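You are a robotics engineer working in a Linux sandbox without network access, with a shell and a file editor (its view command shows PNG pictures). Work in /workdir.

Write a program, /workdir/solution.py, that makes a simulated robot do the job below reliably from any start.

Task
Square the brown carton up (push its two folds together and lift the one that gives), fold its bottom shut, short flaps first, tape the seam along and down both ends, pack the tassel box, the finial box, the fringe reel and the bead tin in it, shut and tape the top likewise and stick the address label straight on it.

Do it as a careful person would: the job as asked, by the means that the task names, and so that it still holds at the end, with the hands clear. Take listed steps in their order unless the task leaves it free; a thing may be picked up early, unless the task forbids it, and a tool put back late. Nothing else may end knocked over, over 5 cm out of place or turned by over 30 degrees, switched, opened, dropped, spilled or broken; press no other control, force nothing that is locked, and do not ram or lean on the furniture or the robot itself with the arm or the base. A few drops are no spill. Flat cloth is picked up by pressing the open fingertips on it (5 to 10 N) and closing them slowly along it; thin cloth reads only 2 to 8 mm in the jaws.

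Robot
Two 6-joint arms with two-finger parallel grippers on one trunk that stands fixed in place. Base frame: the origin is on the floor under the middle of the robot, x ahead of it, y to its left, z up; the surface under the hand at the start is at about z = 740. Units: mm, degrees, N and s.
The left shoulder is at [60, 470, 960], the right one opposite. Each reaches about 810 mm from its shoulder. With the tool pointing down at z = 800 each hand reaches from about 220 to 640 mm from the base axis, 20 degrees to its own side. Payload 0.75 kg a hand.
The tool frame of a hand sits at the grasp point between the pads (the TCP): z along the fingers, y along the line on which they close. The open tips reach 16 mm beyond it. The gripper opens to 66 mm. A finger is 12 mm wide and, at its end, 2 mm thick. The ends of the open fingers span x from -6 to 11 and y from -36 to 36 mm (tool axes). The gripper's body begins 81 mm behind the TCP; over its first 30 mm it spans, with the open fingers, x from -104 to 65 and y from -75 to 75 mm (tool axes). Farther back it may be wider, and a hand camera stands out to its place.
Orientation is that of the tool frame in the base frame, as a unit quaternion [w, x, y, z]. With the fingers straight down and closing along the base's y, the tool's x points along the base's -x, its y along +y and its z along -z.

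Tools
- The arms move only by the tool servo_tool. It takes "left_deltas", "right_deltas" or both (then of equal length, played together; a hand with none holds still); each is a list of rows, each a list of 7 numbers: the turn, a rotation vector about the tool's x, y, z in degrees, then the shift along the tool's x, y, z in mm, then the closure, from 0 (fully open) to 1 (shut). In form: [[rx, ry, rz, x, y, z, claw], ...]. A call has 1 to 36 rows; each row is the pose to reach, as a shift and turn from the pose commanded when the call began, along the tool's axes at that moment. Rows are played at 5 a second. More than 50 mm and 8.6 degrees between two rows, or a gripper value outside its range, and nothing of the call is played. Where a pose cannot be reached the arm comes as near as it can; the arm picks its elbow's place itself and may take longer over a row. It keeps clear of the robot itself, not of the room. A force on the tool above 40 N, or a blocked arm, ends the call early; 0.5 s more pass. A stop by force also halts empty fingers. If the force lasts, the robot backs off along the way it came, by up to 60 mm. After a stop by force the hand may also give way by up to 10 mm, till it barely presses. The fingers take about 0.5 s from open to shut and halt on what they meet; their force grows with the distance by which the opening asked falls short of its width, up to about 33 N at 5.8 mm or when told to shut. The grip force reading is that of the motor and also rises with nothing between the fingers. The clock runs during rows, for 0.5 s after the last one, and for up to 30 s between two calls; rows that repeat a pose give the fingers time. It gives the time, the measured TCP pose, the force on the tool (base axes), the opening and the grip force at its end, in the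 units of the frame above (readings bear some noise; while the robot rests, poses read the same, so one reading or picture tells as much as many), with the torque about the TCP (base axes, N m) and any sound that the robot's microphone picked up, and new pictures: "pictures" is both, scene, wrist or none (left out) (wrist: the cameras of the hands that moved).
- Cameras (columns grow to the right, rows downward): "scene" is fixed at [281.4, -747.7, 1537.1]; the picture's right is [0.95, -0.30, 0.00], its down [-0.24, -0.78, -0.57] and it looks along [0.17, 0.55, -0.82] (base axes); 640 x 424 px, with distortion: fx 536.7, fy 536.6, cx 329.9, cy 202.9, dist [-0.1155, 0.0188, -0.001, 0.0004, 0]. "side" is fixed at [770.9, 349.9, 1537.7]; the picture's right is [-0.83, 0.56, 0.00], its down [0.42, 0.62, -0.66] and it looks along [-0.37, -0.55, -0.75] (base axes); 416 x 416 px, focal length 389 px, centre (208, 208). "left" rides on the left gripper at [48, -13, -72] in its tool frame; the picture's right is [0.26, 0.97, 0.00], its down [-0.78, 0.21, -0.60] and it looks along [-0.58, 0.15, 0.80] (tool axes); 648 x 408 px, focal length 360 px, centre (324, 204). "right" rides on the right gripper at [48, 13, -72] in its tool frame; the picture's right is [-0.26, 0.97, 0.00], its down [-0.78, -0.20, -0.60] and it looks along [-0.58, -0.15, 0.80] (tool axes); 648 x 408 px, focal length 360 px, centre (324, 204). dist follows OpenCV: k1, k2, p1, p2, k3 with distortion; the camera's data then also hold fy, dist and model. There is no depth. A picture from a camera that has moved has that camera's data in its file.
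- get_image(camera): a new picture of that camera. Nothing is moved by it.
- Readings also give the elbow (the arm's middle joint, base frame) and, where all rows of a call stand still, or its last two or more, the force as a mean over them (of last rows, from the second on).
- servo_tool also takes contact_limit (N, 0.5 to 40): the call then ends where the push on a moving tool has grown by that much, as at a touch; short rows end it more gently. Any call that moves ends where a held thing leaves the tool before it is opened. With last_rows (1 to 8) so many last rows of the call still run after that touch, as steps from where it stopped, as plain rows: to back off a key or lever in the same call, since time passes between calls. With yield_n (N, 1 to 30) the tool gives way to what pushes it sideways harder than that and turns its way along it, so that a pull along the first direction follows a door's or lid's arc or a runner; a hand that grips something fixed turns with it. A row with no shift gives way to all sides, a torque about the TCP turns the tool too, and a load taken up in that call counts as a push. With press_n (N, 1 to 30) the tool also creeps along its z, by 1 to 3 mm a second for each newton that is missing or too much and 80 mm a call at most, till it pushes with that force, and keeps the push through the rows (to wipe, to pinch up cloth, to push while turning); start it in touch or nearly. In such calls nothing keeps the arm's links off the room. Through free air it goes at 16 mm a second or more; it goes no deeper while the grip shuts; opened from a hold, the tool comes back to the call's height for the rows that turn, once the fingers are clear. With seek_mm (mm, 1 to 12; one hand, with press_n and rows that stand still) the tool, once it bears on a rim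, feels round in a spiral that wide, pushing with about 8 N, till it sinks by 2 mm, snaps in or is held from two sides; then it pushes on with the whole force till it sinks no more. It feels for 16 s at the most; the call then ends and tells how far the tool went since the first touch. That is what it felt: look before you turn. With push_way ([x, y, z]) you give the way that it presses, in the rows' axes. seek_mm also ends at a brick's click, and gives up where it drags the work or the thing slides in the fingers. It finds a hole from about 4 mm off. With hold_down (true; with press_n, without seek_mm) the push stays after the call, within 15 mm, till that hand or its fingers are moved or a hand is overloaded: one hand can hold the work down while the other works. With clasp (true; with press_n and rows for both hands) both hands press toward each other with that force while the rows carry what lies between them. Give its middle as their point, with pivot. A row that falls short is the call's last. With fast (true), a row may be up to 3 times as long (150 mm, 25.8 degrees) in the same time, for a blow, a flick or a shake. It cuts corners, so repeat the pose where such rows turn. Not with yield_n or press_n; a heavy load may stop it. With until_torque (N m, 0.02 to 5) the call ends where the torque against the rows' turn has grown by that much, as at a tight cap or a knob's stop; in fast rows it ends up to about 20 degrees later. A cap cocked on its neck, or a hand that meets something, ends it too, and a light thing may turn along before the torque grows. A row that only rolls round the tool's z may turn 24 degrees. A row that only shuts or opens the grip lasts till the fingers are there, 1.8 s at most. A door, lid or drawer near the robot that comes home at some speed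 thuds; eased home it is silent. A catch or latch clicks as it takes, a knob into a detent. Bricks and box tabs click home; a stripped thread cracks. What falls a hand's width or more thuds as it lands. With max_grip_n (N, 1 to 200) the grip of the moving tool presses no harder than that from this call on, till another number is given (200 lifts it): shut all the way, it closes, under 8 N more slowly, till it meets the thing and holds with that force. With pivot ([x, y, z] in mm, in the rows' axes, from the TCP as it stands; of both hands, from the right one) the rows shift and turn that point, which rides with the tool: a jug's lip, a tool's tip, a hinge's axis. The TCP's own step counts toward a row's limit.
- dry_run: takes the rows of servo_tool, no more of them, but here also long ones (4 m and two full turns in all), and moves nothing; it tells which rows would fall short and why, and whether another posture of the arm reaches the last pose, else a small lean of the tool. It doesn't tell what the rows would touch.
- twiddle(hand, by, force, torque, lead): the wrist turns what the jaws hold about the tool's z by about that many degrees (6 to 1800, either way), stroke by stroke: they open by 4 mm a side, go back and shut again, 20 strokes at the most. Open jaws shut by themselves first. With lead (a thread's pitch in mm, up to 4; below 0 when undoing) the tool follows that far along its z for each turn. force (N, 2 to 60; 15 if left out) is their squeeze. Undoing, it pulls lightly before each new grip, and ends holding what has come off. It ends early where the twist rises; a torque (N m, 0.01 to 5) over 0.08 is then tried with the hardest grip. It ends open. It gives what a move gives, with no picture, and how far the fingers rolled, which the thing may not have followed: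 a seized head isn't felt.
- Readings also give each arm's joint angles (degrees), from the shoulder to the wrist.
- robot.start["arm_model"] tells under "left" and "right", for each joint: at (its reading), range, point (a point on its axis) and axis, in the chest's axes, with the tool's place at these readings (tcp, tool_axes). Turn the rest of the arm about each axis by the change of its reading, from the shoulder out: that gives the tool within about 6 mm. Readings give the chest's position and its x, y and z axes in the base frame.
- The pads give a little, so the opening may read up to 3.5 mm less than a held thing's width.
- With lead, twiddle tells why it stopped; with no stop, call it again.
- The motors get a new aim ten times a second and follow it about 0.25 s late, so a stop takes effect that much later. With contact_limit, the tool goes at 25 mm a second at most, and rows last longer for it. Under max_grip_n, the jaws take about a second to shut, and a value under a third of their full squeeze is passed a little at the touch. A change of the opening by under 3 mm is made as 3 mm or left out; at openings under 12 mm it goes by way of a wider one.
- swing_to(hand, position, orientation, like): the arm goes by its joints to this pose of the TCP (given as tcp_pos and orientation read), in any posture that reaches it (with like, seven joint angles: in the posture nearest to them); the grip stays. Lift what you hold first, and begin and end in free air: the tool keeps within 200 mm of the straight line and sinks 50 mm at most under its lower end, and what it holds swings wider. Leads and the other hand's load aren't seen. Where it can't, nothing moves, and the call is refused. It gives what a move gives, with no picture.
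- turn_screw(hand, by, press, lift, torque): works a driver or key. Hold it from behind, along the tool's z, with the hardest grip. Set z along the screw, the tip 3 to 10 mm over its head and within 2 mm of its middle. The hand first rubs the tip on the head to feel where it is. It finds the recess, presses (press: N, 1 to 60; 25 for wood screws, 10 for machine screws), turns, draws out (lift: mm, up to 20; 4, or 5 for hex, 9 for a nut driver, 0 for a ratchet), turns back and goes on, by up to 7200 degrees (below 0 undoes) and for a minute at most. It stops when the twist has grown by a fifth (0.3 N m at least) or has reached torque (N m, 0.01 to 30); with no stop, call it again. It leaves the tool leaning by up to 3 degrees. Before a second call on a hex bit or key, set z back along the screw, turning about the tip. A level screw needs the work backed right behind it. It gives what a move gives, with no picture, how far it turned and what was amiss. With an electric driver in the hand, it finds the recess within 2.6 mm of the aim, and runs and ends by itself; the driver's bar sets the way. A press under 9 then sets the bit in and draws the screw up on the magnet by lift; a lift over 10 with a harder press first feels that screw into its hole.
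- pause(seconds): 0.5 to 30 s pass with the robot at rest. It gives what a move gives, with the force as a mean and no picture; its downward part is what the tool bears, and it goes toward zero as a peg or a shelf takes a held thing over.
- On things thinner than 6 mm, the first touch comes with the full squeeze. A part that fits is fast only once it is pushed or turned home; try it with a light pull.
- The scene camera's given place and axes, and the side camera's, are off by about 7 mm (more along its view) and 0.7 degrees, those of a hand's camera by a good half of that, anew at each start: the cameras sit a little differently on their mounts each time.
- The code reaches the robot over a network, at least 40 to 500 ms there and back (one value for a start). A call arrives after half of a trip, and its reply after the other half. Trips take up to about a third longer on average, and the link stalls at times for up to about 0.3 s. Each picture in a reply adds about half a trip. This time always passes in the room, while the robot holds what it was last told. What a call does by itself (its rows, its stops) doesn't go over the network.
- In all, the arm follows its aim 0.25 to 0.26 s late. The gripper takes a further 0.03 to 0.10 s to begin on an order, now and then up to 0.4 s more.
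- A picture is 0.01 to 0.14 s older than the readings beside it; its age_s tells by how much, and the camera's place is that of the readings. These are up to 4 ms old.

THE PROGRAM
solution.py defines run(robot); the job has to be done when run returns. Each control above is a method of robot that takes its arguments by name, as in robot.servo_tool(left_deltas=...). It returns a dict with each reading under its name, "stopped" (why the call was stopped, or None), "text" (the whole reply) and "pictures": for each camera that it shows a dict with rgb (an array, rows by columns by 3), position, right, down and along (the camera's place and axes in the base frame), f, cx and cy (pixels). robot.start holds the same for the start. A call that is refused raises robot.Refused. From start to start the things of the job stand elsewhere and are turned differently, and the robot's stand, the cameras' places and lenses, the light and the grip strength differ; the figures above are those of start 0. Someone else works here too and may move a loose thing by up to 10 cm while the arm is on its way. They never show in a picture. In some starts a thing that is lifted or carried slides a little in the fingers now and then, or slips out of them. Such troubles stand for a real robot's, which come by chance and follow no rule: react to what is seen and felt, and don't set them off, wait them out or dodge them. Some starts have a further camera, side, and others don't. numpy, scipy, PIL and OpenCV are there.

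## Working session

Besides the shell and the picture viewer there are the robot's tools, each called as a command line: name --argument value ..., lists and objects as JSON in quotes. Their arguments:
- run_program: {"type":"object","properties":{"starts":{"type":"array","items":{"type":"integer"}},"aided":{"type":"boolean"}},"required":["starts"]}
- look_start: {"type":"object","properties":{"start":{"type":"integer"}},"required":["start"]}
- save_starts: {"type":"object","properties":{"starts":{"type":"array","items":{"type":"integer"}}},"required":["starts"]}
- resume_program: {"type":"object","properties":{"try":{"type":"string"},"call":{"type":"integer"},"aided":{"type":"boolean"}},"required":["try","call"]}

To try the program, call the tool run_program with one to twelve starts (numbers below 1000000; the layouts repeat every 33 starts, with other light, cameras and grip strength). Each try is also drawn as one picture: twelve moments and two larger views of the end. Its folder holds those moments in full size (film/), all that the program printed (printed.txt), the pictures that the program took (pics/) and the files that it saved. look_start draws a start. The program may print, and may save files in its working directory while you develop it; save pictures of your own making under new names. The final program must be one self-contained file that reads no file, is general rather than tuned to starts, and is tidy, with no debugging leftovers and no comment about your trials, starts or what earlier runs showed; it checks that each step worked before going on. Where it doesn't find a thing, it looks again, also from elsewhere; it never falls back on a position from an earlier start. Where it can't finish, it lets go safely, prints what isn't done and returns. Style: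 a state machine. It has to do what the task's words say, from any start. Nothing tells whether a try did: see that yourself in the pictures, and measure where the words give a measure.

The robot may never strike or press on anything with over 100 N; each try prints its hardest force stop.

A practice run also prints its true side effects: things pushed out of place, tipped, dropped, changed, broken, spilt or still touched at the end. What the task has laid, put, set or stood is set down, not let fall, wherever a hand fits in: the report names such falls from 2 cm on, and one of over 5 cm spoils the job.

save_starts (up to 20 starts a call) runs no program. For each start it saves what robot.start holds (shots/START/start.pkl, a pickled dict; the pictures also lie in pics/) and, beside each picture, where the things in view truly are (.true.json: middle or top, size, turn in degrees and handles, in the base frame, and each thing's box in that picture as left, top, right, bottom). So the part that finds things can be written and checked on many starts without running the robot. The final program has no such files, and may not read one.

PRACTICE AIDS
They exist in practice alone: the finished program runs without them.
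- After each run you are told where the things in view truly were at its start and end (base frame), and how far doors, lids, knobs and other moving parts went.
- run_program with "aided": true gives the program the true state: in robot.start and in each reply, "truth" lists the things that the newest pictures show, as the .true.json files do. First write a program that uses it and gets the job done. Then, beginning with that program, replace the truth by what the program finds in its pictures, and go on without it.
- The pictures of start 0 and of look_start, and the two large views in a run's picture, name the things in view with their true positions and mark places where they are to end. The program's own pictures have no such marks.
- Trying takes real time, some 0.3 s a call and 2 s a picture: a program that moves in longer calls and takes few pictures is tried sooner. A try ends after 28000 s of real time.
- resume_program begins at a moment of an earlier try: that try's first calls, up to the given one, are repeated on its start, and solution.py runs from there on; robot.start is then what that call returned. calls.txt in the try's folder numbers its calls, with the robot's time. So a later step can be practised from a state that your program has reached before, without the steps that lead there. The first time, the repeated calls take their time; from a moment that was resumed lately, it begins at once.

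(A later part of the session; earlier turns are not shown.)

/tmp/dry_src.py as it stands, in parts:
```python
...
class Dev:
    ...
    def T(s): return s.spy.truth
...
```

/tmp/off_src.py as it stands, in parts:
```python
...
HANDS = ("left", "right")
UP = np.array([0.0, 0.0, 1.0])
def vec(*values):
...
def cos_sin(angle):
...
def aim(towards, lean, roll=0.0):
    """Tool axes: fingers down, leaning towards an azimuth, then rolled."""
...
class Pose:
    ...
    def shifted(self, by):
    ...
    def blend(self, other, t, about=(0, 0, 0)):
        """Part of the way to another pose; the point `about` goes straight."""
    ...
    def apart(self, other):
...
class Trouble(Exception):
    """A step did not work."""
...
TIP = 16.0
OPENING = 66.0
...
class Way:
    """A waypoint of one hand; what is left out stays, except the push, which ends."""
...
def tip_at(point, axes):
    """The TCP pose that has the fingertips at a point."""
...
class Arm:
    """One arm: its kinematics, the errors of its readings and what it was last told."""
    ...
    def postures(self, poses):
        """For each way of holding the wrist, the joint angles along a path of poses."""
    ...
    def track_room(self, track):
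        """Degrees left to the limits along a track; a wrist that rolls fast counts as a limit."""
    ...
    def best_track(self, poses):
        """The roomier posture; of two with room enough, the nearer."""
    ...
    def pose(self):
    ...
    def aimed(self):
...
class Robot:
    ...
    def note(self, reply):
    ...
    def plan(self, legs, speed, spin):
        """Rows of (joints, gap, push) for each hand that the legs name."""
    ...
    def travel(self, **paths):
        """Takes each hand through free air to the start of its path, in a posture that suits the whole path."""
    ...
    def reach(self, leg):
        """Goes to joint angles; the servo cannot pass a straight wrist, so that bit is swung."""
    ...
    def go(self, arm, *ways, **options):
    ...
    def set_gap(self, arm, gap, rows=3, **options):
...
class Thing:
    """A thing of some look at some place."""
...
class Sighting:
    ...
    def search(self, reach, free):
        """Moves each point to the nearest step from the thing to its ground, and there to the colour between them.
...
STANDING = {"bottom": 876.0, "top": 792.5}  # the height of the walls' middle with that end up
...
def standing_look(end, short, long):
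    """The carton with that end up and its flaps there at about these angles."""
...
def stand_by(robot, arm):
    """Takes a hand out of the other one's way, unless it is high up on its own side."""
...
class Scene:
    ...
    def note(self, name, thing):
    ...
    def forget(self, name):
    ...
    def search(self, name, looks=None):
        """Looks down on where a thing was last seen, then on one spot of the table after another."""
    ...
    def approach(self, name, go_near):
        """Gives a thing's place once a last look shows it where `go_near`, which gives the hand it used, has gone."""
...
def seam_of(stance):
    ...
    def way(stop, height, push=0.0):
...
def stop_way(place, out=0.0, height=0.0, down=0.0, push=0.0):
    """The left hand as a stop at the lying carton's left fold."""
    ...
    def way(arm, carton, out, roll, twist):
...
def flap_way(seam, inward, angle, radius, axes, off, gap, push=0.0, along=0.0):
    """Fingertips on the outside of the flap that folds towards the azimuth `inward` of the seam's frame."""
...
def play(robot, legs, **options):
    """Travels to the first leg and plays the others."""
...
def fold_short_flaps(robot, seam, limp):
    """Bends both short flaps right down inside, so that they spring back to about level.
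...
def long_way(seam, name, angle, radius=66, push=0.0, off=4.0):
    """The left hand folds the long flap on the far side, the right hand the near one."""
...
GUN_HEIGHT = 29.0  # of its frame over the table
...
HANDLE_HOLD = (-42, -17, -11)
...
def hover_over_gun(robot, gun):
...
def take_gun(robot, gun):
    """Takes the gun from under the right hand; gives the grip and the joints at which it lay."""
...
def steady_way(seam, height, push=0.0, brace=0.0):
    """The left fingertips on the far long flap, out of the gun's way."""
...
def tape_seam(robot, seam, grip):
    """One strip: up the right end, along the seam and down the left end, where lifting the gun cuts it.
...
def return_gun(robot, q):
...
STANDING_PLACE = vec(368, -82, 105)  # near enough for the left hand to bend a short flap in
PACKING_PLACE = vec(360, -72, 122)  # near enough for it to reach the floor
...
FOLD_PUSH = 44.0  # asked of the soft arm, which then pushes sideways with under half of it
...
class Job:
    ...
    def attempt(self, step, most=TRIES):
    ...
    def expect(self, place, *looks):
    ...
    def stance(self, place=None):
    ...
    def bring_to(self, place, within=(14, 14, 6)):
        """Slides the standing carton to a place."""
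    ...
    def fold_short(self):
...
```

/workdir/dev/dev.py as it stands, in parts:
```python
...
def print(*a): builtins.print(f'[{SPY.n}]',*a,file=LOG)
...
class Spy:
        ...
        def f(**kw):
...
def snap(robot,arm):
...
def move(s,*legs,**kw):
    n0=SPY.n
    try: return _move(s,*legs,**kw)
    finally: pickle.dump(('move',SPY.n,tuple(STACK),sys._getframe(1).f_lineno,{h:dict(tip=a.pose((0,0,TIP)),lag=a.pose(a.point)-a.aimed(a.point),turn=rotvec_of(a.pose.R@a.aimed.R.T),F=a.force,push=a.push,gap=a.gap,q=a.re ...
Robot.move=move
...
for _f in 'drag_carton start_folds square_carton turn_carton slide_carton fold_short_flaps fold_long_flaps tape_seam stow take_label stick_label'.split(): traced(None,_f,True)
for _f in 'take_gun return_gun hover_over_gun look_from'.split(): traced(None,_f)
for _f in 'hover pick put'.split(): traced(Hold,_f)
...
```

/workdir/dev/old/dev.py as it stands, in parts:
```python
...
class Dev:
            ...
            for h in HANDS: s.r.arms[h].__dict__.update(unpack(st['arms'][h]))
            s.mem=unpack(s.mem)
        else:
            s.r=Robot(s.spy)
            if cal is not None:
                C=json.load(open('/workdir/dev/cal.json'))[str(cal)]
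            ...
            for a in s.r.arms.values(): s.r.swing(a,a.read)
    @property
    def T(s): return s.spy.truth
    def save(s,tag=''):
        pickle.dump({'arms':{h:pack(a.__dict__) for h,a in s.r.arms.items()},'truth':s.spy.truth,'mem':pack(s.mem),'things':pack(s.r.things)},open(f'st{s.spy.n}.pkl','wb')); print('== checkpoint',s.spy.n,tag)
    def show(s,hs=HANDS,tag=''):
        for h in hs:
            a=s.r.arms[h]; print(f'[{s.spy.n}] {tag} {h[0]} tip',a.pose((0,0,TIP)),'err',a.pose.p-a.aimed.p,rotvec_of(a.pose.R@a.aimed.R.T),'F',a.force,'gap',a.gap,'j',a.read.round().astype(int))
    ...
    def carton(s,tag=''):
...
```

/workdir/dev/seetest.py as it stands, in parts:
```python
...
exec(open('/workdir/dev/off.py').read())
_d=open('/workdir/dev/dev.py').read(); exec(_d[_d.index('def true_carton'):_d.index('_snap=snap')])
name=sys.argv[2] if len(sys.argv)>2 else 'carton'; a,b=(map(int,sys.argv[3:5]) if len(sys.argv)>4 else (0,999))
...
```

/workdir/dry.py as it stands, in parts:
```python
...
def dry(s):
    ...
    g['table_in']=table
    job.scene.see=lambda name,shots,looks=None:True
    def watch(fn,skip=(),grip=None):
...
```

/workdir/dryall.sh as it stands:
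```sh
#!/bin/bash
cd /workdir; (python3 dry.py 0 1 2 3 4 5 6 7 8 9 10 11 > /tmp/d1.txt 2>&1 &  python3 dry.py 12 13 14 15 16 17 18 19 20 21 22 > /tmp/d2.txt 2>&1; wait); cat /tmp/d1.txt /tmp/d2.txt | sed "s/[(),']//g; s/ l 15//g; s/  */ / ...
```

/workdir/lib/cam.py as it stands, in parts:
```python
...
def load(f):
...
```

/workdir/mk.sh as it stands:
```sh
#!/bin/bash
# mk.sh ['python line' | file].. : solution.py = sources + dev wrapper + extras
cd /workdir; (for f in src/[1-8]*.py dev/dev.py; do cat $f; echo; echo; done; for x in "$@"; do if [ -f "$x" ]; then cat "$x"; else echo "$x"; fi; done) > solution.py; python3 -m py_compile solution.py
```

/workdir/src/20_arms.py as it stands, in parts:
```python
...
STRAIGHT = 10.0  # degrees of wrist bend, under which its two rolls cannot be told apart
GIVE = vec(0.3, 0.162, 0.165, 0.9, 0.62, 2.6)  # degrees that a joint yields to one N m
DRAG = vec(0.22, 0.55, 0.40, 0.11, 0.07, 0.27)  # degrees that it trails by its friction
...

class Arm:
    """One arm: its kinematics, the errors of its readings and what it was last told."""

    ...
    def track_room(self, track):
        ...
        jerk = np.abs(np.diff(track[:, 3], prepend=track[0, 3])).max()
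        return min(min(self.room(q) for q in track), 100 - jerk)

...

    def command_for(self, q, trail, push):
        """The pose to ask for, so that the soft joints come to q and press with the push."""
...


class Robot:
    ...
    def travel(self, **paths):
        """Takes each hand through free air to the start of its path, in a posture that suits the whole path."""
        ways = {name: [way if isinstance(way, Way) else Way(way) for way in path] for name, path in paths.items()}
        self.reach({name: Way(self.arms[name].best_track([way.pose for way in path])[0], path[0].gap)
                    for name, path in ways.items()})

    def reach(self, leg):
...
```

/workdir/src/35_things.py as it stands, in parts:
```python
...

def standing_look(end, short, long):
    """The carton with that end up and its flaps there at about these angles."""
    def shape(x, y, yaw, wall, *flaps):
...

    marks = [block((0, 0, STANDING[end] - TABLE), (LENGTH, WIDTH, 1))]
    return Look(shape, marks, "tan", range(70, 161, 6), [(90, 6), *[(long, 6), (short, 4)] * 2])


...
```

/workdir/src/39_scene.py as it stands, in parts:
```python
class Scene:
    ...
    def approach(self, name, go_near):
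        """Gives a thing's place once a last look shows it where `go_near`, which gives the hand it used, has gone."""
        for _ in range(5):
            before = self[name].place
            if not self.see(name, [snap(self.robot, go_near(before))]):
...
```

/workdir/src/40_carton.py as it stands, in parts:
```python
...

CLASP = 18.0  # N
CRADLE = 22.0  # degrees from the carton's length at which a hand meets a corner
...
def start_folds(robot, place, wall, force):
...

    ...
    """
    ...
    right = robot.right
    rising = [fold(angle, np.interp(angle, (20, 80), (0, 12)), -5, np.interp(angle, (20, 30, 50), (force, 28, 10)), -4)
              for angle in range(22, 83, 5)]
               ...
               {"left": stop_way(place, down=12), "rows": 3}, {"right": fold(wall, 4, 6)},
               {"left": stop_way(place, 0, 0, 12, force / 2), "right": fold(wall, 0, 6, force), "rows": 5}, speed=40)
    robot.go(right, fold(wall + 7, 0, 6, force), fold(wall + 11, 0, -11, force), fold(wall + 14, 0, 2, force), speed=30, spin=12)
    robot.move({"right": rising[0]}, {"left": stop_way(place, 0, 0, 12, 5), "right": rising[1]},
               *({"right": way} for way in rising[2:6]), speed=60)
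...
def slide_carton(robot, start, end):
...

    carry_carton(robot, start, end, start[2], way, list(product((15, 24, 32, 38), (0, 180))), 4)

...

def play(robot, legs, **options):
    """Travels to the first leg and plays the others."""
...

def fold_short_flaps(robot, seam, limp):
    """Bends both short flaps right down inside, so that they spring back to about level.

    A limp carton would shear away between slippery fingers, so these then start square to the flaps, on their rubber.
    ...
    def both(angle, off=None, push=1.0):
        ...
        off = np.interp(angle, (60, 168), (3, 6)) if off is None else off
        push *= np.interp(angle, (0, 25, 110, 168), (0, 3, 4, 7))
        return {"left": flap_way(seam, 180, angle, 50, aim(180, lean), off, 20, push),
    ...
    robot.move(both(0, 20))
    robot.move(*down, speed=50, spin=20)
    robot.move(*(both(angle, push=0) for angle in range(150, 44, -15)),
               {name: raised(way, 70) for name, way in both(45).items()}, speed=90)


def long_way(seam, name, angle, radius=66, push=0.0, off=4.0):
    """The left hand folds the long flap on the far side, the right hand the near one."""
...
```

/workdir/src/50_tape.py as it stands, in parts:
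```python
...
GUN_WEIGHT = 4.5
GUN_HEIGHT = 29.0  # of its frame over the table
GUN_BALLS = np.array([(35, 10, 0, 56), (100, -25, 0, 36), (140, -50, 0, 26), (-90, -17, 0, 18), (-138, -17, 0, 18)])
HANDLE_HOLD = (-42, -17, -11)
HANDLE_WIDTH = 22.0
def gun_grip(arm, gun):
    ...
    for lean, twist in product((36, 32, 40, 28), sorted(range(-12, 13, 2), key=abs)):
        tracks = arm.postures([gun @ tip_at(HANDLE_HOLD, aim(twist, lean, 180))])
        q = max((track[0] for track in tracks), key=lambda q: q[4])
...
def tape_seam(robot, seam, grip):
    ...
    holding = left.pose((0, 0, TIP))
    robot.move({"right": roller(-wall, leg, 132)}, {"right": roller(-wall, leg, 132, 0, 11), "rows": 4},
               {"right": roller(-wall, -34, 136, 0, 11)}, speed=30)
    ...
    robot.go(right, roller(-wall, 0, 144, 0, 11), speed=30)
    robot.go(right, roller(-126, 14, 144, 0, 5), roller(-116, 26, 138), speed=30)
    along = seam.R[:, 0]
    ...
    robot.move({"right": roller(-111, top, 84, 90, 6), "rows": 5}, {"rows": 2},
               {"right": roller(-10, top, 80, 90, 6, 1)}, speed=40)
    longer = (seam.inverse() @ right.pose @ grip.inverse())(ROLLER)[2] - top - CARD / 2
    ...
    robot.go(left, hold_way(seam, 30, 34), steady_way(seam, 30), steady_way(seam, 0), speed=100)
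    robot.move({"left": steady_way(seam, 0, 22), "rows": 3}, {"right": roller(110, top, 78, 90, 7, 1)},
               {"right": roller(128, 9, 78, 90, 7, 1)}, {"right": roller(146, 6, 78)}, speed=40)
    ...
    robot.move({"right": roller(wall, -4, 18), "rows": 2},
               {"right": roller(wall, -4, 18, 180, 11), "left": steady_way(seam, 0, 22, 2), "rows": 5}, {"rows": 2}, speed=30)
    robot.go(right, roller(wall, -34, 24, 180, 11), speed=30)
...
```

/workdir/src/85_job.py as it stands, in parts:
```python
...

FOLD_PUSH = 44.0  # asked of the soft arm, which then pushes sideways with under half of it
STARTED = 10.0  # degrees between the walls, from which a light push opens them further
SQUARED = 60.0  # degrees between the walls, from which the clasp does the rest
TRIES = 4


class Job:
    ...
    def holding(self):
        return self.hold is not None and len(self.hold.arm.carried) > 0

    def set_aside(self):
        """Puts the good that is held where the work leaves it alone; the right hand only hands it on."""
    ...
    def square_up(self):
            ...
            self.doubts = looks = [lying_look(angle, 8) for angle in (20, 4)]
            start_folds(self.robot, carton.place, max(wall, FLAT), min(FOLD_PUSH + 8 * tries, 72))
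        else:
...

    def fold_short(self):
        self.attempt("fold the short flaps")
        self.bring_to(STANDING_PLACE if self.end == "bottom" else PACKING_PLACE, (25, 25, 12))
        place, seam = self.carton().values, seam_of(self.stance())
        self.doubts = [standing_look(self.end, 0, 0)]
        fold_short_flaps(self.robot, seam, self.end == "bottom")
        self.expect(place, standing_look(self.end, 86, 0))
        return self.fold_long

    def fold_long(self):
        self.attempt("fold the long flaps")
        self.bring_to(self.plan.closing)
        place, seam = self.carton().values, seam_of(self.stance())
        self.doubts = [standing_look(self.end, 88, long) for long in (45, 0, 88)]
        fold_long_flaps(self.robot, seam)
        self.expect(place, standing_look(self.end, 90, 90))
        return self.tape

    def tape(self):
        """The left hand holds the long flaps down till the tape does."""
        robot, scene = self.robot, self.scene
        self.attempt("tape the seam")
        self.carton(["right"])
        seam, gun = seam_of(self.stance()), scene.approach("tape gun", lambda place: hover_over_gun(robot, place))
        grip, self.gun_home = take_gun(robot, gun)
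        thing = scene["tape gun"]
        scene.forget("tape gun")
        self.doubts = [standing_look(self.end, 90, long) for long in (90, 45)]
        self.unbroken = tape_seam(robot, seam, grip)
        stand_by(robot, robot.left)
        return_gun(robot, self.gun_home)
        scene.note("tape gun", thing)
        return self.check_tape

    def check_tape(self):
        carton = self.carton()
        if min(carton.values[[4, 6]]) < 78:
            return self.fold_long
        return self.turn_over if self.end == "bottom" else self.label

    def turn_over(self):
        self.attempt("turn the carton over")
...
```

```bash
cd /workdir; cat > /tmp/ed.py <<'EOF'
def sub(f,*pairs):
    p=f if f.startswith(('dev/','dry')) else f'src/{f}.py'; s=open(p).read()
    for a,b in zip(pairs[::2],pairs[1::2]):
        assert s.count(a)>=1,(f,a)
        s=s.replace(a,b)
    open(p,'w').write(s)
def block(f,first,after,new):
    p=f if f.startswith(('dev/','dry')) else f'src/{f}.py'; s=open(p).read(); a=s.index(first); b=s.index(after,a+1) if after else len(s)
    open(p,'w').write(s[:a]+new+s[b:])
EOF
cp /tmp/ed.py dev/ed.py
python3 - <<'EOF'
exec(open('dev/ed.py').read())
sub('20_arms',"GIVE = vec(0.3,","GIVE = vec(0.67,",
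'''    def command_for(self''','''    @property
    def lag(self):
        """How far the point at which the hand pushes lies from where it was sent."""
        return self.pose(self.point) - self.aimed(self.point)

    def command_for(self''')
sub('40_carton',"CLASP = 18.0  # N","CLASP = 12.0  # N\nCREASE = 9.0  # N at the fingertips that fold a long flap",
"(force, 28, 10)","(force, 13, 5)","12, force / 2)","12, 0.85 * force)","stop_way(place, 0, 0, 12, 5)","stop_way(place, 0, 0, 12, 4)",
"(0, 180))), 4)","(0, 180))), 3)","(0, 25, 110, 168), (0, 3, 4, 7))","(0, 25), (0, 4))",
'''    """Bends both short flaps right down inside, so that they spring back to about level.
''','''    """Bends both short flaps right down inside, so that they spring back to about level; tells whether they gave.
''',
'''    robot.move(*down, speed=50, spin=20)
''','''    robot.move(*down, speed=50, spin=20)
    bent = all(arm.lag[2] < 12 for arm in robot.arms.values())
''',
'''both(45).items()}, speed=90)
''','''both(45).items()}, speed=90)
    return bent
''')
block('40_carton','def play(','def fold_short_flaps','')
block('40_carton','def long_way(',None,'''def long_way(seam, name, angle, radius=62, push=0.0, off=4.0):
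    """The left hand works on the far long flap, the right hand on the near one, where it makes room at last."""
    if name == "left":
        return flap_way(seam, 90, angle, radius, aim(155, 55), off, 0, push, 45)
    return flap_way(seam, -90, angle, radius, aim(-50, 55), off, 0, push, np.interp(angle, (50, 90), (45, -5)))


def hold_way(seam, height, gap, push=0.0, across=0.0):
    """The left fingertips astride the seam, on both long flaps."""
    return Way(seam @ tip_at((50, across, height + 7), aim(180, 40)), gap=gap, push=-push * UP)


def fold_long_flaps(robot, seam, rests):
    """Each hand folds a long flap from its angle of rest, while the other one backs the carton up at the wall across.

    Then the left hand alone holds both flaps down.
    """
    def both(name, angle, off=4.0):
        other = HANDS[name == "left"]
        push = CREASE * np.clip((angle - rests[name]) / 20, 0, 1)
        return {name: long_way(seam, name, angle, 62, push, off), other: long_way(seam, other, 0, -8, push * cos_sin(angle)[0], off)}

    def fold(name):
        robot.move(*(both(name, angle) for angle in (0, 10, 20, 35, 50, 65, 78, 90)), speed=40)
        if robot.arms[name].lag[2] > 12:
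            raise Trouble("a long flap does not fold")

    left = robot.left
    above = {name: long_way(seam, name, 0, 125, off=25) for name in HANDS}
    work = [both(name, angle) for name in HANDS for angle in (0, 45, 90)]
    robot.travel(left=[above["left"], *(leg["left"] for leg in work), hold_way(seam, 0, 34)],
                 right=[above["right"], *(leg["right"] for leg in work)])
    robot.move(both("left", 0, 15), speed=120)
    fold("left")
    robot.move({"left": long_way(seam, "left", 70, push=4)}, {"left": long_way(seam, "left", 45)},
               {"left": long_way(seam, "left", 15, 50, off=12), "right": long_way(seam, "right", 0, 0, off=15)},
               both("right", 0, 15), speed=90)
    fold("right")
    robot.go(left, long_way(seam, "left", 0, 0, off=15), long_way(seam, "left", 0, 85, off=15), hold_way(seam, 75, OPENING, 0, -12), speed=110)
    robot.go(left, hold_way(seam, 45, OPENING, 0, -10), hold_way(seam, 20, 50, 5, -3), hold_way(seam, 0, 34, 10), speed=50)
    right = long_way(seam, "right", 90)
    robot.move({"left": hold_way(seam, 0, 34, 22), "right": right, "rows": 4},
               {"right": Way(right.pose.shifted(seam.R @ vec(-60, 50, 100)))})
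''')
sub('50_tape',"GUN_HEIGHT = 29.0  # of its frame over the table\n","GUN_HEIGHT = 29.0  # of its frame over the table\nWALL_PRESS = 6.0  # N, with which the tape takes on a wall\n",
"[gun @ tip_at(HANDLE_HOLD","[gun.shifted(GUN_HEIGHT * UP) @ tip_at(HANDLE_HOLD",
", 0, 11)",", 0, WALL_PRESS)",", 180, 11)",", 180, WALL_PRESS)","144, 0, 5)","144, 0, 2.5)","90, 6, 1)","90, 6, 0.5)","90, 7, 1)","90, 7, 0.5)")
sub('39_scene','''        for _ in range(5):
            before''','''        if name not in self.things:
            self.search(name)
        for _ in range(5):
            before''')
sub('85_job',"FOLD_PUSH = 44.0  # asked of the soft arm, which then pushes sideways with under half of it","FOLD_PUSH = 17.0  # N at the first try","min(FOLD_PUSH + 8 * tries, 72)","min(FOLD_PUSH + 4 * (tries - 1), 32)")
block('85_job','    def fold_short(self)','    def turn_over','''    def fold_short(self):
        if self.carton().values[[5, 7]].min() > 75:
            return self.fold_long
        self.attempt("fold the short flaps")
        self.bring_to(STANDING_PLACE if self.end == "bottom" else PACKING_PLACE, (25, 25, 12))
        place, seam = self.carton().values, seam_of(self.stance())
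        self.doubts = [standing_look(self.end, short, 0) for short in (0, 45)]
        if fold_short_flaps(self.robot, seam, self.end == "bottom"):
            self.expect(place, standing_look(self.end, 90, 0))
        return self.fold_short

    def fold_long(self):
        self.attempt("fold the long flaps", 6)
        self.bring_to(self.plan.closing)
        place, seam = self.carton().values, seam_of(self.stance())
        self.doubts = sprung = [standing_look(self.end, 90, *longs) for longs in product((45, 0), repeat=2)]
        fold_long_flaps(self.robot, seam, dict(zip(HANDS, place[[4, 6]])))
        self.expect(place, standing_look(self.end, 90, 90), *sprung)
        return self.tape

    def tape(self):
        """The left hand holds the long flaps down till the tape does."""
        robot, scene = self.robot, self.scene
        if self.holding_gun():
            return self.put_gun_back
        if self.carton(["right"]).values[[4, 6]].min() < SHUT or not robot.left.push.any():
            return self.fold_long
        self.attempt("tape the seam")
        seam, gun = seam_of(self.stance()), scene.approach("tape gun", lambda place: hover_over_gun(robot, place))
        grip, joints = take_gun(robot, gun)
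        self.gun_home = self.gun_home or (scene["tape gun"], joints)
        scene.forget("tape gun")
        self.doubts = [standing_look(self.end, 90, long) for long in (90, 45)]
        if robot.left.push.any():
            tape_seam(robot, seam, grip)
        return self.put_gun_back

    def put_gun_back(self):
        if self.holding_gun():
            self.attempt("put the tape gun back", 8)
            thing, joints = self.gun_home
            stand_by(self.robot, self.robot.left)
            return_gun(self.robot, joints)
            self.scene.note("tape gun", thing)
        return self.check_tape

    def check_tape(self):
        if self.carton().values[[4, 6]].min() < SHUT:
            return self.fold_long
        return self.turn_over if self.end == "bottom" else self.label

''')
sub('85_job',"TRIES = 4\n","SHUT = 78.0  # degrees of a flap\nTRIES = 4\n",
'''    def set_aside(self):''','''    def holding_gun(self):
        return self.robot.right.load[0] > 0

    def set_aside(self):''',
"return self.hold is not None and len(self.hold.arm.carried) > 0","return self.hold is not None and len(self.hold.arm.carried) > 0 and not self.holding_gun()")
sub('35_things','''def standing_look(end, short, long):
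    """The carton with that end up and its flaps there at about these angles."""''','''def standing_look(end, short, far, near=None):
    """The carton with that end up and its flaps there at about these angles; the long ones are alike unless both are given."""''',
"[(90, 6), *[(long, 6), (short, 4)] * 2])","[(90, 6), (far, 8), (short, 4), (far if near is None else near, 8), (short, 4)])")
sub('dry.py',"job.scene.see=lambda name,shots,looks=None:True","job.scene.see=lambda name,shots,looks=None:(looks and job.scene.note(name,Thing(looks[0],*job.scene[name].values[:3]))) or True")
sub('dev/dev.py',"dict(tip=a.pose((0,0,TIP)),","dict(tip=a.pose((0,0,TIP)),goal=a.goal,")
EOF
python3 dry.py 18 -v 2>&1 | cut -c1-200 | tail -50
```

```text
      put tass@14-18 
      hover frin@18-19 
      pick frin@19-22 
      put frin@22-26 
      drag_carton @26-29 
      look_from @29-30 
      start_folds @30-36 
      look_from @36-37 
      square_carton @37-44 
      look_from @44-45 
      turn_carton @45-49 l.cam/label:6
      look_from @49-52 
      fold_short_flaps @52-56 
      look_from @56-57 
      slide_carton @57-61 
      look_from @61-64 
      fold_long_flaps @64-72 
      look_from @72-73 
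      hover_over_gun @73-75 
      take_gun @75-78 
      tape_seam @78-92 
      return_gun @93-98 
      look_from @98-99 
      slide_carton @99-103 
      look_from @103-106 
      turn_carton @106-108 l.d405/fringe reel:2 r.d405/tape gun:8
      look_from @108-109 
      slide_carton @109-111 l.cam/label:3
      look_from @111-112 
      hover tass@112-113 
      pick tass@113-116 
      stow tass@116-123 
      look_from @123-124 
      hover fini@124-125 
      pick fini@125-128 
      stow fini@128-135 
      look_from @135-136 
      hover frin@136-137 
      pick frin@137-140 
      stow frin@140-145 
      look_from @145-146 
      hover bead@146-147 
      pick bead@147-150 
      stow bead@150-155 
      look_from @155-156 
      fold_short_flaps @156-160 
      look_from @160-161 
      slide_carton @161-165 
      look_from @165-168 
      fold_long_flaps @168-175 
```

```bash
cd /workdir; python3 dry.py 18 -v 2>&1 | cut -c1-200 | tail -14; ./dryall.sh
```

```text
      look_from @135-136 
      hover frin@136-137 
      pick frin@137-140 
      stow frin@140-145 
      look_from @145-146 
      hover bead@146-147 
      pick bead@147-150 
      stow bead@150-155 
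      look_from @155-156 
      fold_short_flaps @156-160 
      look_from @160-161 
      slide_carton @161-165 
      look_from @165-168 
      fold_long_flaps @168-175 
fold_long: the left arm cannot reach [391. -82. 938.]
#0 535s 184c cpu19 open [ 370. -210. 90.] E [ 392. -160.] turn [ 378. -170.] [fini 510 165 tass 340 228 frin 565 240 drag [370 -210] [370 -210]]
 slide_carton @113-115 l.cam/label:6
fold_long: the left arm cannot reach [391. -82. 938.]
#1 555s 192c cpu20 open [ 400. -120. 90.] E [ 392. -160.] turn [ 388. -150.] [fini 452 315 frin l 25 552 340 tass 482 400 drag [400 -115] [400 -120]]
 return_gun @101-106 r.gun/leaflet:-31
fold_long: the left arm cannot reach [391. -82. 938.]
#2 538s 186c cpu19 open [ 370. -180. 80.] E [ 392. -160.] turn [ 388. -150.] [bead 338 190 fini 438 212 tass 478 292 drag [370 -180] [370 -180]]
 start_folds @38-44 l.d405/label:-6
 square_carton @45-52 l.d405/label:-8
 turn_carton @53-57 l.cam/label:-1
 turn_carton @114-116 l.d405/bead tin:3
 slide_carton @117-119 l.cam/label:2
fold_long: the left arm cannot reach [391. -82. 938.]
#3 533s 188c cpu19 open [ 386. -198. 106.] E [ 392. -160.] turn [ 388. -150.] [tass 395 198 frin 290 232 bead 490 235 fini 572 248]
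 slide_carton @117-119 l.cam/label:2
fold_long: the left arm cannot reach [391. -82. 938.]
#4 551s 194c cpu20 open [ 370. -230. 101.] E [ 392. -160.] turn [ 368. -210.] [fini 288 148 bead 425 190 tass r 15 295 -32 tass 335 235 drag [370 -230] [370 -230]]
 slide_carton @123-125 l.cam/label:2
fold_long: the left arm cannot reach [391. -82. 938.]
#5 531s 184c cpu19 open [ 400. -150. 90.] E [ 392. -160.] turn [ 388. -150.] [fini 395 198 frin 470 132 tass 450 270 drag [400 -150] [400 -150]]
fold_long: the left arm cannot reach [391. -82. 938.]
#6 517s 182c cpu19 open [ 409. -126. 107.] E [ 392. -160.] turn [ 388. -150.] [fini 370 202 tass 460 240 frin 558 282]
fold_long: the left arm cannot reach [391. -82. 938.]
#7 528s 180c cpu18 open [ 380. -150. 82.] E [ 392. -160.] turn [ 388. -150.] [frin 522 275 tass 588 340 drag [461 -150] [380 -150]]
 slide_carton @109-111 l.cam/label:6
fold_long: the left arm cannot reach [391. -82. 938.]
#8 527s 184c cpu18 open [ 400. -150. 90.] E [ 392. -160.] turn [ 388. -150.] [fini 350 200 tass 558 225 frin 470 135 drag [400 -150] [400 -150]]
fold_long: the left arm cannot reach [391. -82. 938.]
#9 540s 192c cpu19 open [ 410. -150. 99.] E [ 392. -160.] turn [ 388. -150.] [fini 435 168 frin 338 198 bead l 25 535 185 tass 468 252 drag [410 -150] [410 -150]]
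 pick bead@27-30 rooml:7
fold_long: the left arm cannot reach [391. -82. 938.]
#10 531s 184c cpu19 open [ 400. -150. 90.] E [ 392. -160.] turn [ 388. -150.] [fini 502 195 tass 542 275 frin 468 112 drag [400 -150] [400 -150]]
 pick frin@27-30 rooml:7
fold_long: the left arm cannot reach [391. -82. 938.]
#11 534s 184c cpu18 open [ 370. -190. 86.] E [ 392. -160.] turn [ 388. -150.] [bead 462 130 tass 465 220 frin l 25 570 252 drag [370 -190] [370 -190]]
fold_long: the left arm cannot reach [391. -82. 938.]
#12 518s 176c cpu18 open [ 370. -210. 90.] E [ 392. -160.] turn [ 378. -170.] [fini 342 242 tass 505 170 drag [370 -210] [370 -210]]
 turn_carton @102-104 l.d405/fringe reel:2
 slide_carton @105-107 l.cam/label:6
fold_long: the left arm cannot reach [391. -82. 938.]
#13 533s 188c cpu19 open [ 370. -170. 91.] E [ 392. -160.] turn [ 388. -150.] [bead 465 128 fini 498 212 frin 578 272 drag [370 -170] [370 -170]]
fold_long: the left arm cannot reach [391. -82. 938.]
#14 540s 192c cpu20 open [ 370. -200. 99.] E [ 392. -160.] turn [ 378. -160.] [bead 450 150 fini 312 185 tass 392 232 frin 535 185 drag [370 -200] [370 -200]]
 turn_carton @118-120 l.d405/finial box:7
fold_long: the left arm cannot reach [391. -82. 938.]
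#15 537s 184c cpu19 open [ 370. -190. 90.] E [ 392. -160.] turn [ 388. -150.] [fini 342 198 tass 545 202 frin 480 122 drag [370 -190] [370 -190]]
fold_long: the left arm cannot reach [391. -82. 938.]
#16 532s 184c cpu19 open [ 380. -170. 104.] E [ 392. -160.] turn [ 388. -150.] [fini 330 198 frin 505 228 tass 345 300 drag [380 -170] [380 -170]]
fold_long: the left arm cannot reach [391. -82. 938.]
#17 500s 168c cpu18 open [ 400. -120. 92.] E [ 392. -160.] turn [ 388. -130.] [tass 412 282 drag [400 -120] [400 -120]]
 turn_carton @94-96 r.d405/tape gun:7
 hover frin@124-125 l.cam/carton:5 l.rail/carton:7
 pick frin@125-128 l.cam/carton:5 l.rail/carton:6
fold_long: the left arm cannot reach [391. -82. 938.]
#18 524s 180c cpu18 open [ 380. -150. 90.] E [ 392. -160.] turn [ 388. -150.] [tass 410 318 frin 292 175 drag [380 -150] [380 -150]]
 turn_carton @45-49 l.cam/label:6
 turn_carton @106-108 l.d405/fringe reel:2 r.d405/tape gun:8
 slide_carton @109-111 l.cam/label:3
fold_long: the left arm cannot reach [391. -77. 938.]
#19 506s 176c cpu17 open [ 414. -144. 110.] E [ 392. -155.] turn [ 388. -150.] [tass 395 285 frin 365 195]
 turn_carton @102-104 r.d405/tape gun:0
#20 669s 229c cpu21 open [ 370. -110. 86.] E [ 380. -135.] turn [ 368. -100.] [tass 270 245 frin 408 235 drag [370 -110] [370 -110]]
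 put tass@14-18 l.cam/platform:-3 l.rail/platform:-2
 start_folds @30-36 l.d405/label:2
 square_carton @37-44 l.d405/label:2
 turn_carton @106-108 r.d405/tape gun:-1
 slide_carton @109-113 l.cam/label:3
 pick tass@117-120 l.cam/platform:-3 l.rail/platform:0
fold_long: the left arm cannot reach [391. -82. 938.]
#21 516s 176c cpu18 open [420. -80. 95.] E [ 392. -160.] turn [ 388. -130.] [tass 478 310 frin 580 358 drag [420 -80] [420 -80]]
 return_gun @89-94 r.gun/leaflet:-41
fold_long: the left arm cannot reach [391. -82. 938.]
#22 531s 184c cpu19 open [ 370. -180. 90.] E [ 392. -160.] turn [ 388. -150.] [tass 338 202 bead 508 200 fini 422 242 drag [370 -180] [370 -180]]
 slide_carton @113-115 l.cam/label:2
```

```bash
cd /workdir; cat > /tmp/a.py <<'EOF'
exec(open('/workdir/dev/off.py').read())
np.set_printoptions(precision=0)
a=Arm('left'); b=Arm('right'); a.goal=b.goal=np.zeros(6)
for end in ('bottom','top'):
  for place in ((392,-160,131),(405,-172,125),(380,-135,137)):
    seam=seam_of(vec(*place[:2],STANDING[end],place[2],0))
    for az,ln in ((155,55),(160,45),(150,45)):
        lw=lambda an,r=62,off=4:flap_way(seam,90,an,r,aim(az,ln),off,0,0,45).pose
        P=[lw(0,125,25),lw(0),lw(45),lw(90),lw(0,-8),lw(0,85,15),hold_way(seam,75,66).pose,hold_way(seam,0,34).pose,steady_way(seam,0).pose]
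        t=max(a.postures(P),key=a.track_room); print(end,place,az,ln,round(a.track_room(t)),'j3',t[:,2].min().round(),'j4',t[:,3],'j5',t[:,4])
    P=[long_way(seam,'right',*x).pose for x in((0,125),(0,-8),(0,),(45,),(90,))]; t=max(b.postures(P),key=b.track_room); print('   R',round(b.track_room(t)),t[:,2:5].T.tolist() and t[:,2],t[:,3],t[:,4])
EOF
python3 /tmp/a.py
```

```text
bottom (392, -160, 131) 155 55 31 j3 50.0 j4 [ 37.  45.  41.  48.  61.  42. -14. -17.  49.] j5 [40. 30. 25. 19. 24. 34. 55. 42. 57.]
bottom (392, -160, 131) 160 45 31 j3 50.0 j4 [ 18.  20.  15.  14.  26.  19. -14. -17.  49.] j5 [52. 40. 37. 30. 30. 44. 55. 42. 57.]
bottom (392, -160, 131) 150 45 31 j3 50.0 j4 [ 27.  30.  27.  28.  36.  29. -14. -17.  49.] j5 [59. 47. 43. 36. 38. 51. 55. 42. 57.]
   R 35 [128. 143. 137. 130. 126.] [58. 88. 69. 73. 77.] [51. 41. 44. 42. 46.]
bottom (405, -172, 125) 155 55 20 j3 43.0 j4 [39. 45. 44. 50. 56. 43. -7. -9. 47.] j5 [50. 40. 34. 28. 33. 44. 56. 42. 69.]
bottom (405, -172, 125) 160 45 20 j3 34.0 j4 [22. 25. 22. 22. 30. 24. -7. -9. 47.] j5 [63. 49. 44. 37. 39. 54. 56. 42. 69.]
bottom (405, -172, 125) 150 45 0 j3 11.0 j4 [28. 31. 30. 32. 36. 30. -7. -9. 47.] j5 [78. 58. 52. 45. 48. 63. 56. 42. 69.]
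   R 34 [129. 144. 138. 131. 128.] [56. 94. 71. 75. 80.] [45. 36. 38. 37. 42.]
bottom (380, -135, 137) 155 55 22 j3 60.0 j4 [ 33.  43.  36.  44.  72.  39. -21. -25.  52.] j5 [31. 21. 17. 11. 15. 25. 53. 42. 47.]
bottom (380, -135, 137) 160 45 22 j3 60.0 j4 [ 13.  13.   6.   3.  20.  14. -21. -25.  52.] j5 [44. 33. 31. 25. 22. 37. 53. 42. 47.]
bottom (380, -135, 137) 150 45 22 j3 60.0 j4 [ 24.  27.  22.  23.  36.  26. -21. -25.  52.] j5 [49. 38. 35. 28. 28. 42. 53. 42. 47.]
   R 38 [126. 140. 134. 127. 122.] [59. 85. 69. 72. 75.] [54. 44. 48. 45. 49.]
top (392, -160, 131) 155 55 22 j3 63.0 j4 [ 51.  65.  66.  82.  87.  60. -18. -23.  56.] j5 [30. 23. 18. 14. 21. 25. 41. 31. 50.]
top (392, -160, 131) 160 45 22 j3 63.0 j4 [ 24.  28.  22.  22.  39.  26. -18. -23.  56.] j5 [38. 28. 25. 19. 20. 32. 41. 31. 50.]
top (392, -160, 131) 150 45 22 j3 63.0 j4 [ 33.  38.  35.  38.  48.  36. -18. -23.  56.] j5 [45. 36. 32. 26. 29. 39. 41. 31. 50.]
   R 32 [139. 146. 144. 136. 129.] [-106.  -69.  -88.  -85.  -87.] [-43. -45. -41. -40. -45.]
top (405, -172, 125) 155 55 15 j3 52.0 j4 [ 49.  59.  60.  70.  72.  55.  -9. -12.  51.] j5 [40. 32. 27. 23. 29. 35. 41. 31. 61.]
top (405, -172, 125) 160 45 15 j3 52.0 j4 [ 27.  31.  29.  31.  39.  30.  -9. -12.  51.] j5 [47. 37. 33. 27. 30. 41. 41. 31. 61.]
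top (405, -172, 125) 150 45 15 j3 45.0 j4 [ 34.  38.  37.  40.  44.  36.  -9. -12.  51.] j5 [57. 46. 41. 35. 40. 50. 41. 31. 61.]
   R 31 [140. 147. 145. 137. 131.] [-103.  -60.  -81.  -80.  -81.] [-37. -43. -36. -36. -42.]
top (380, -135, 137) 155 55 15 j3 71.0 j4 [-126. -100.  -96.  -62.  -64. -111.  -26.  -33. -117.] j5 [-21. -15. -10.  -8. -16. -17.  40.  31. -41.]
top (380, -135, 137) 160 45 16 j3 71.0 j4 [  18.   22.   11.    6.   40.   21.  -26.  -33. -117.] j5 [ 30.  20.  18.  13.  11.  23.  40.  31. -41.]
top (380, -135, 137) 150 45 16 j3 71.0 j4 [  32.   38.   33.   37.   55.   36.  -26.  -33. -117.] j5 [ 36.  27.  23.  18.  20.  30.  40.  31. -41.]
   R 35 [136. 143. 141. 133. 125.] [-107.  -75.  -92.  -90.  -91.] [-46. -46. -44. -42. -46.]
```

```bash
cd /workdir; python3 - <<'EOF'
exec(open('dev/ed.py').read())
sub('40_carton',"aim(155, 55)","aim(152, 50)")
sub('20_arms','''        ways = {name: [way if isinstance(way, Way) else Way(way) for way in path] for name, path in paths.items()}
        self.reach({name: Way(self.arms[name].best_track([way.pose for way in path])[0], path[0].gap)
                    for name, path in ways.items()})
''','''        self.reach({name: Way(self.arms[name].best_track(finely([way.pose for way in path]))[0], path[0].gap)
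                    for name, path in paths.items()})
''','''class Arm:
''','''def finely(poses):
    """A path of poses, in steps short enough to follow the wrist by."""
    steps = poses[:1]
    for start, end in zip(poses, poses[1:]):
        count = int(np.max(np.divide(start.apart(end), (40, 8)))) + 1
        steps += [start.blend(end, (i + 1) / count) for i in range(count)]
    return steps


class Arm:
''',"100 - jerk","60 - jerk")
sub('dev/dev.py',"for _f in 'take_gun return_gun",'''def with_shot(fn,opening):
    f=globals()[fn]
    def g(robot,*a):
        r=f(robot,*a)
        if CFG['peek']:
            if opening: robot.set_gap(robot.left,OPENING)
            snap(robot,robot.left); print('   extra shot after',fn)
        return r
    globals()[fn]=g
with_shot('stow',1); with_shot('take_label',0)
for _f in 'take_gun return_gun''')
EOF
grep -n "track_room\|best_track" src/*.py | cut -c1-170; ./dryall.sh | grep -v "^#" | sort | uniq -c | sort -rn | head -50
```

```text
src/20_arms.py:125:    def track_room(self, track):
src/20_arms.py:130:    def best_track(self, poses):
src/20_arms.py:132:        return max(self.postures(poses), key=lambda t: min(self.track_room(t), 20) - np.abs(t[0] - self.goal).max() / 100)
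src/20_arms.py:344:        self.reach({name: Way(self.arms[name].best_track(finely([way.pose for way in path]))[0], path[0].gap)
src/38_survey.py:46:        q = arm.best_track([pose])[0]
src/40_carton.py:91:        track = arm.best_track([way(arm, carton, 0, *style) for carton in (first, *between[::2], last)])
src/40_carton.py:93:        measures = vec(arm.track_room(track), 0.7 * free, np.abs(track[:, 4]).min() - 5)
src/60_goods.py:32:        return min(arm.track_room(track) - 5, np.abs(track[:, 4]).min() - 5, free, 15)
src/70_label.py:13:        track = arm.best_track([place @ grip for place in path])
src/70_label.py:15:        return min(arm.track_room(track), free, 15) - abs(azimuth(grip.R[:, 2])) / 20
      2  slide_carton @117-119 l.cam/label:2
      1 label: the left arm cannot reach [580. 30. 938.]
      1 label: the left arm cannot reach [571. 22. 942.]
      1 label: the left arm cannot reach [546. 165. 831.]
      1 label: the left arm cannot reach [395. -51. 935.]
      1  turn_carton @94-96 r.d405/tape gun:7
      1  turn_carton @53-57 l.cam/label:-1
      1  turn_carton @45-49 l.cam/label:6
      1  turn_carton @118-120 l.d405/finial box:7
      1  turn_carton @114-116 l.d405/bead tin:3
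      1  turn_carton @106-108 r.d405/tape gun:-1
      1  turn_carton @106-108 l.d405/fringe reel:2 r.d405/tape gun:8
      1  turn_carton @102-104 r.d405/tape gun:0
      1  turn_carton @102-104 l.d405/fringe reel:2
      1  take_label @218-225 l.cam/carton:-2 l.rail/carton:-2 l.motor/carton:6
      1  take_label @216-223 rooml:5 l.cam/carton:8
      1  take_label @212-217 l.cam/carton:4
      1  take_label @208-215 l.cam/carton:-2
      1  take_label @208-213 l.cam/carton:7
      1  take_label @208-212 l.cam/carton:-2
      1  take_label @204-209 l.cam/carton:-2 l.motor/carton:-0 rooml:4
      1  take_label @200-207 l.cam/carton:-2
      1  take_gun @191-194 r.gun/leaflet:-31
      1  take_gun @175-178 r.gun/leaflet:-40
      1  start_folds @38-44 l.d405/label:-6
      1  start_folds @30-36 l.d405/label:2
      1  square_carton @45-52 l.d405/label:-8
      1  square_carton @37-44 l.d405/label:2
      1  slide_carton @123-125 l.cam/label:2
      1  slide_carton @113-115 l.cam/label:6
      1  slide_carton @113-115 l.cam/label:2
      1  slide_carton @109-113 l.cam/label:3
      1  slide_carton @109-111 l.cam/label:6
      1  slide_carton @109-111 l.cam/label:3
      1  slide_carton @105-107 l.cam/label:6
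      1  return_gun @89-94 r.gun/leaflet:-41
      1  return_gun @209-214 r.gun/leaflet:-31
      1  return_gun @193-198 r.gun/leaflet:-41
      1  return_gun @101-106 r.gun/leaflet:-31
      1  put tass@14-18 l.cam/platform:-3 l.rail/platform:-2
      1  pick tass@117-120 l.cam/platform:-3 l.rail/platform:0
      1  pick frin@27-30 rooml:7
      1  pick frin@125-128 l.cam/carton:5 l.rail/carton:6
      1  pick bead@27-30 rooml:7
      1  hover frin@124-125 l.cam/carton:5 l.rail/carton:7
```

```bash
cd /workdir; ./mk.sh
```

```text
(no output)
```

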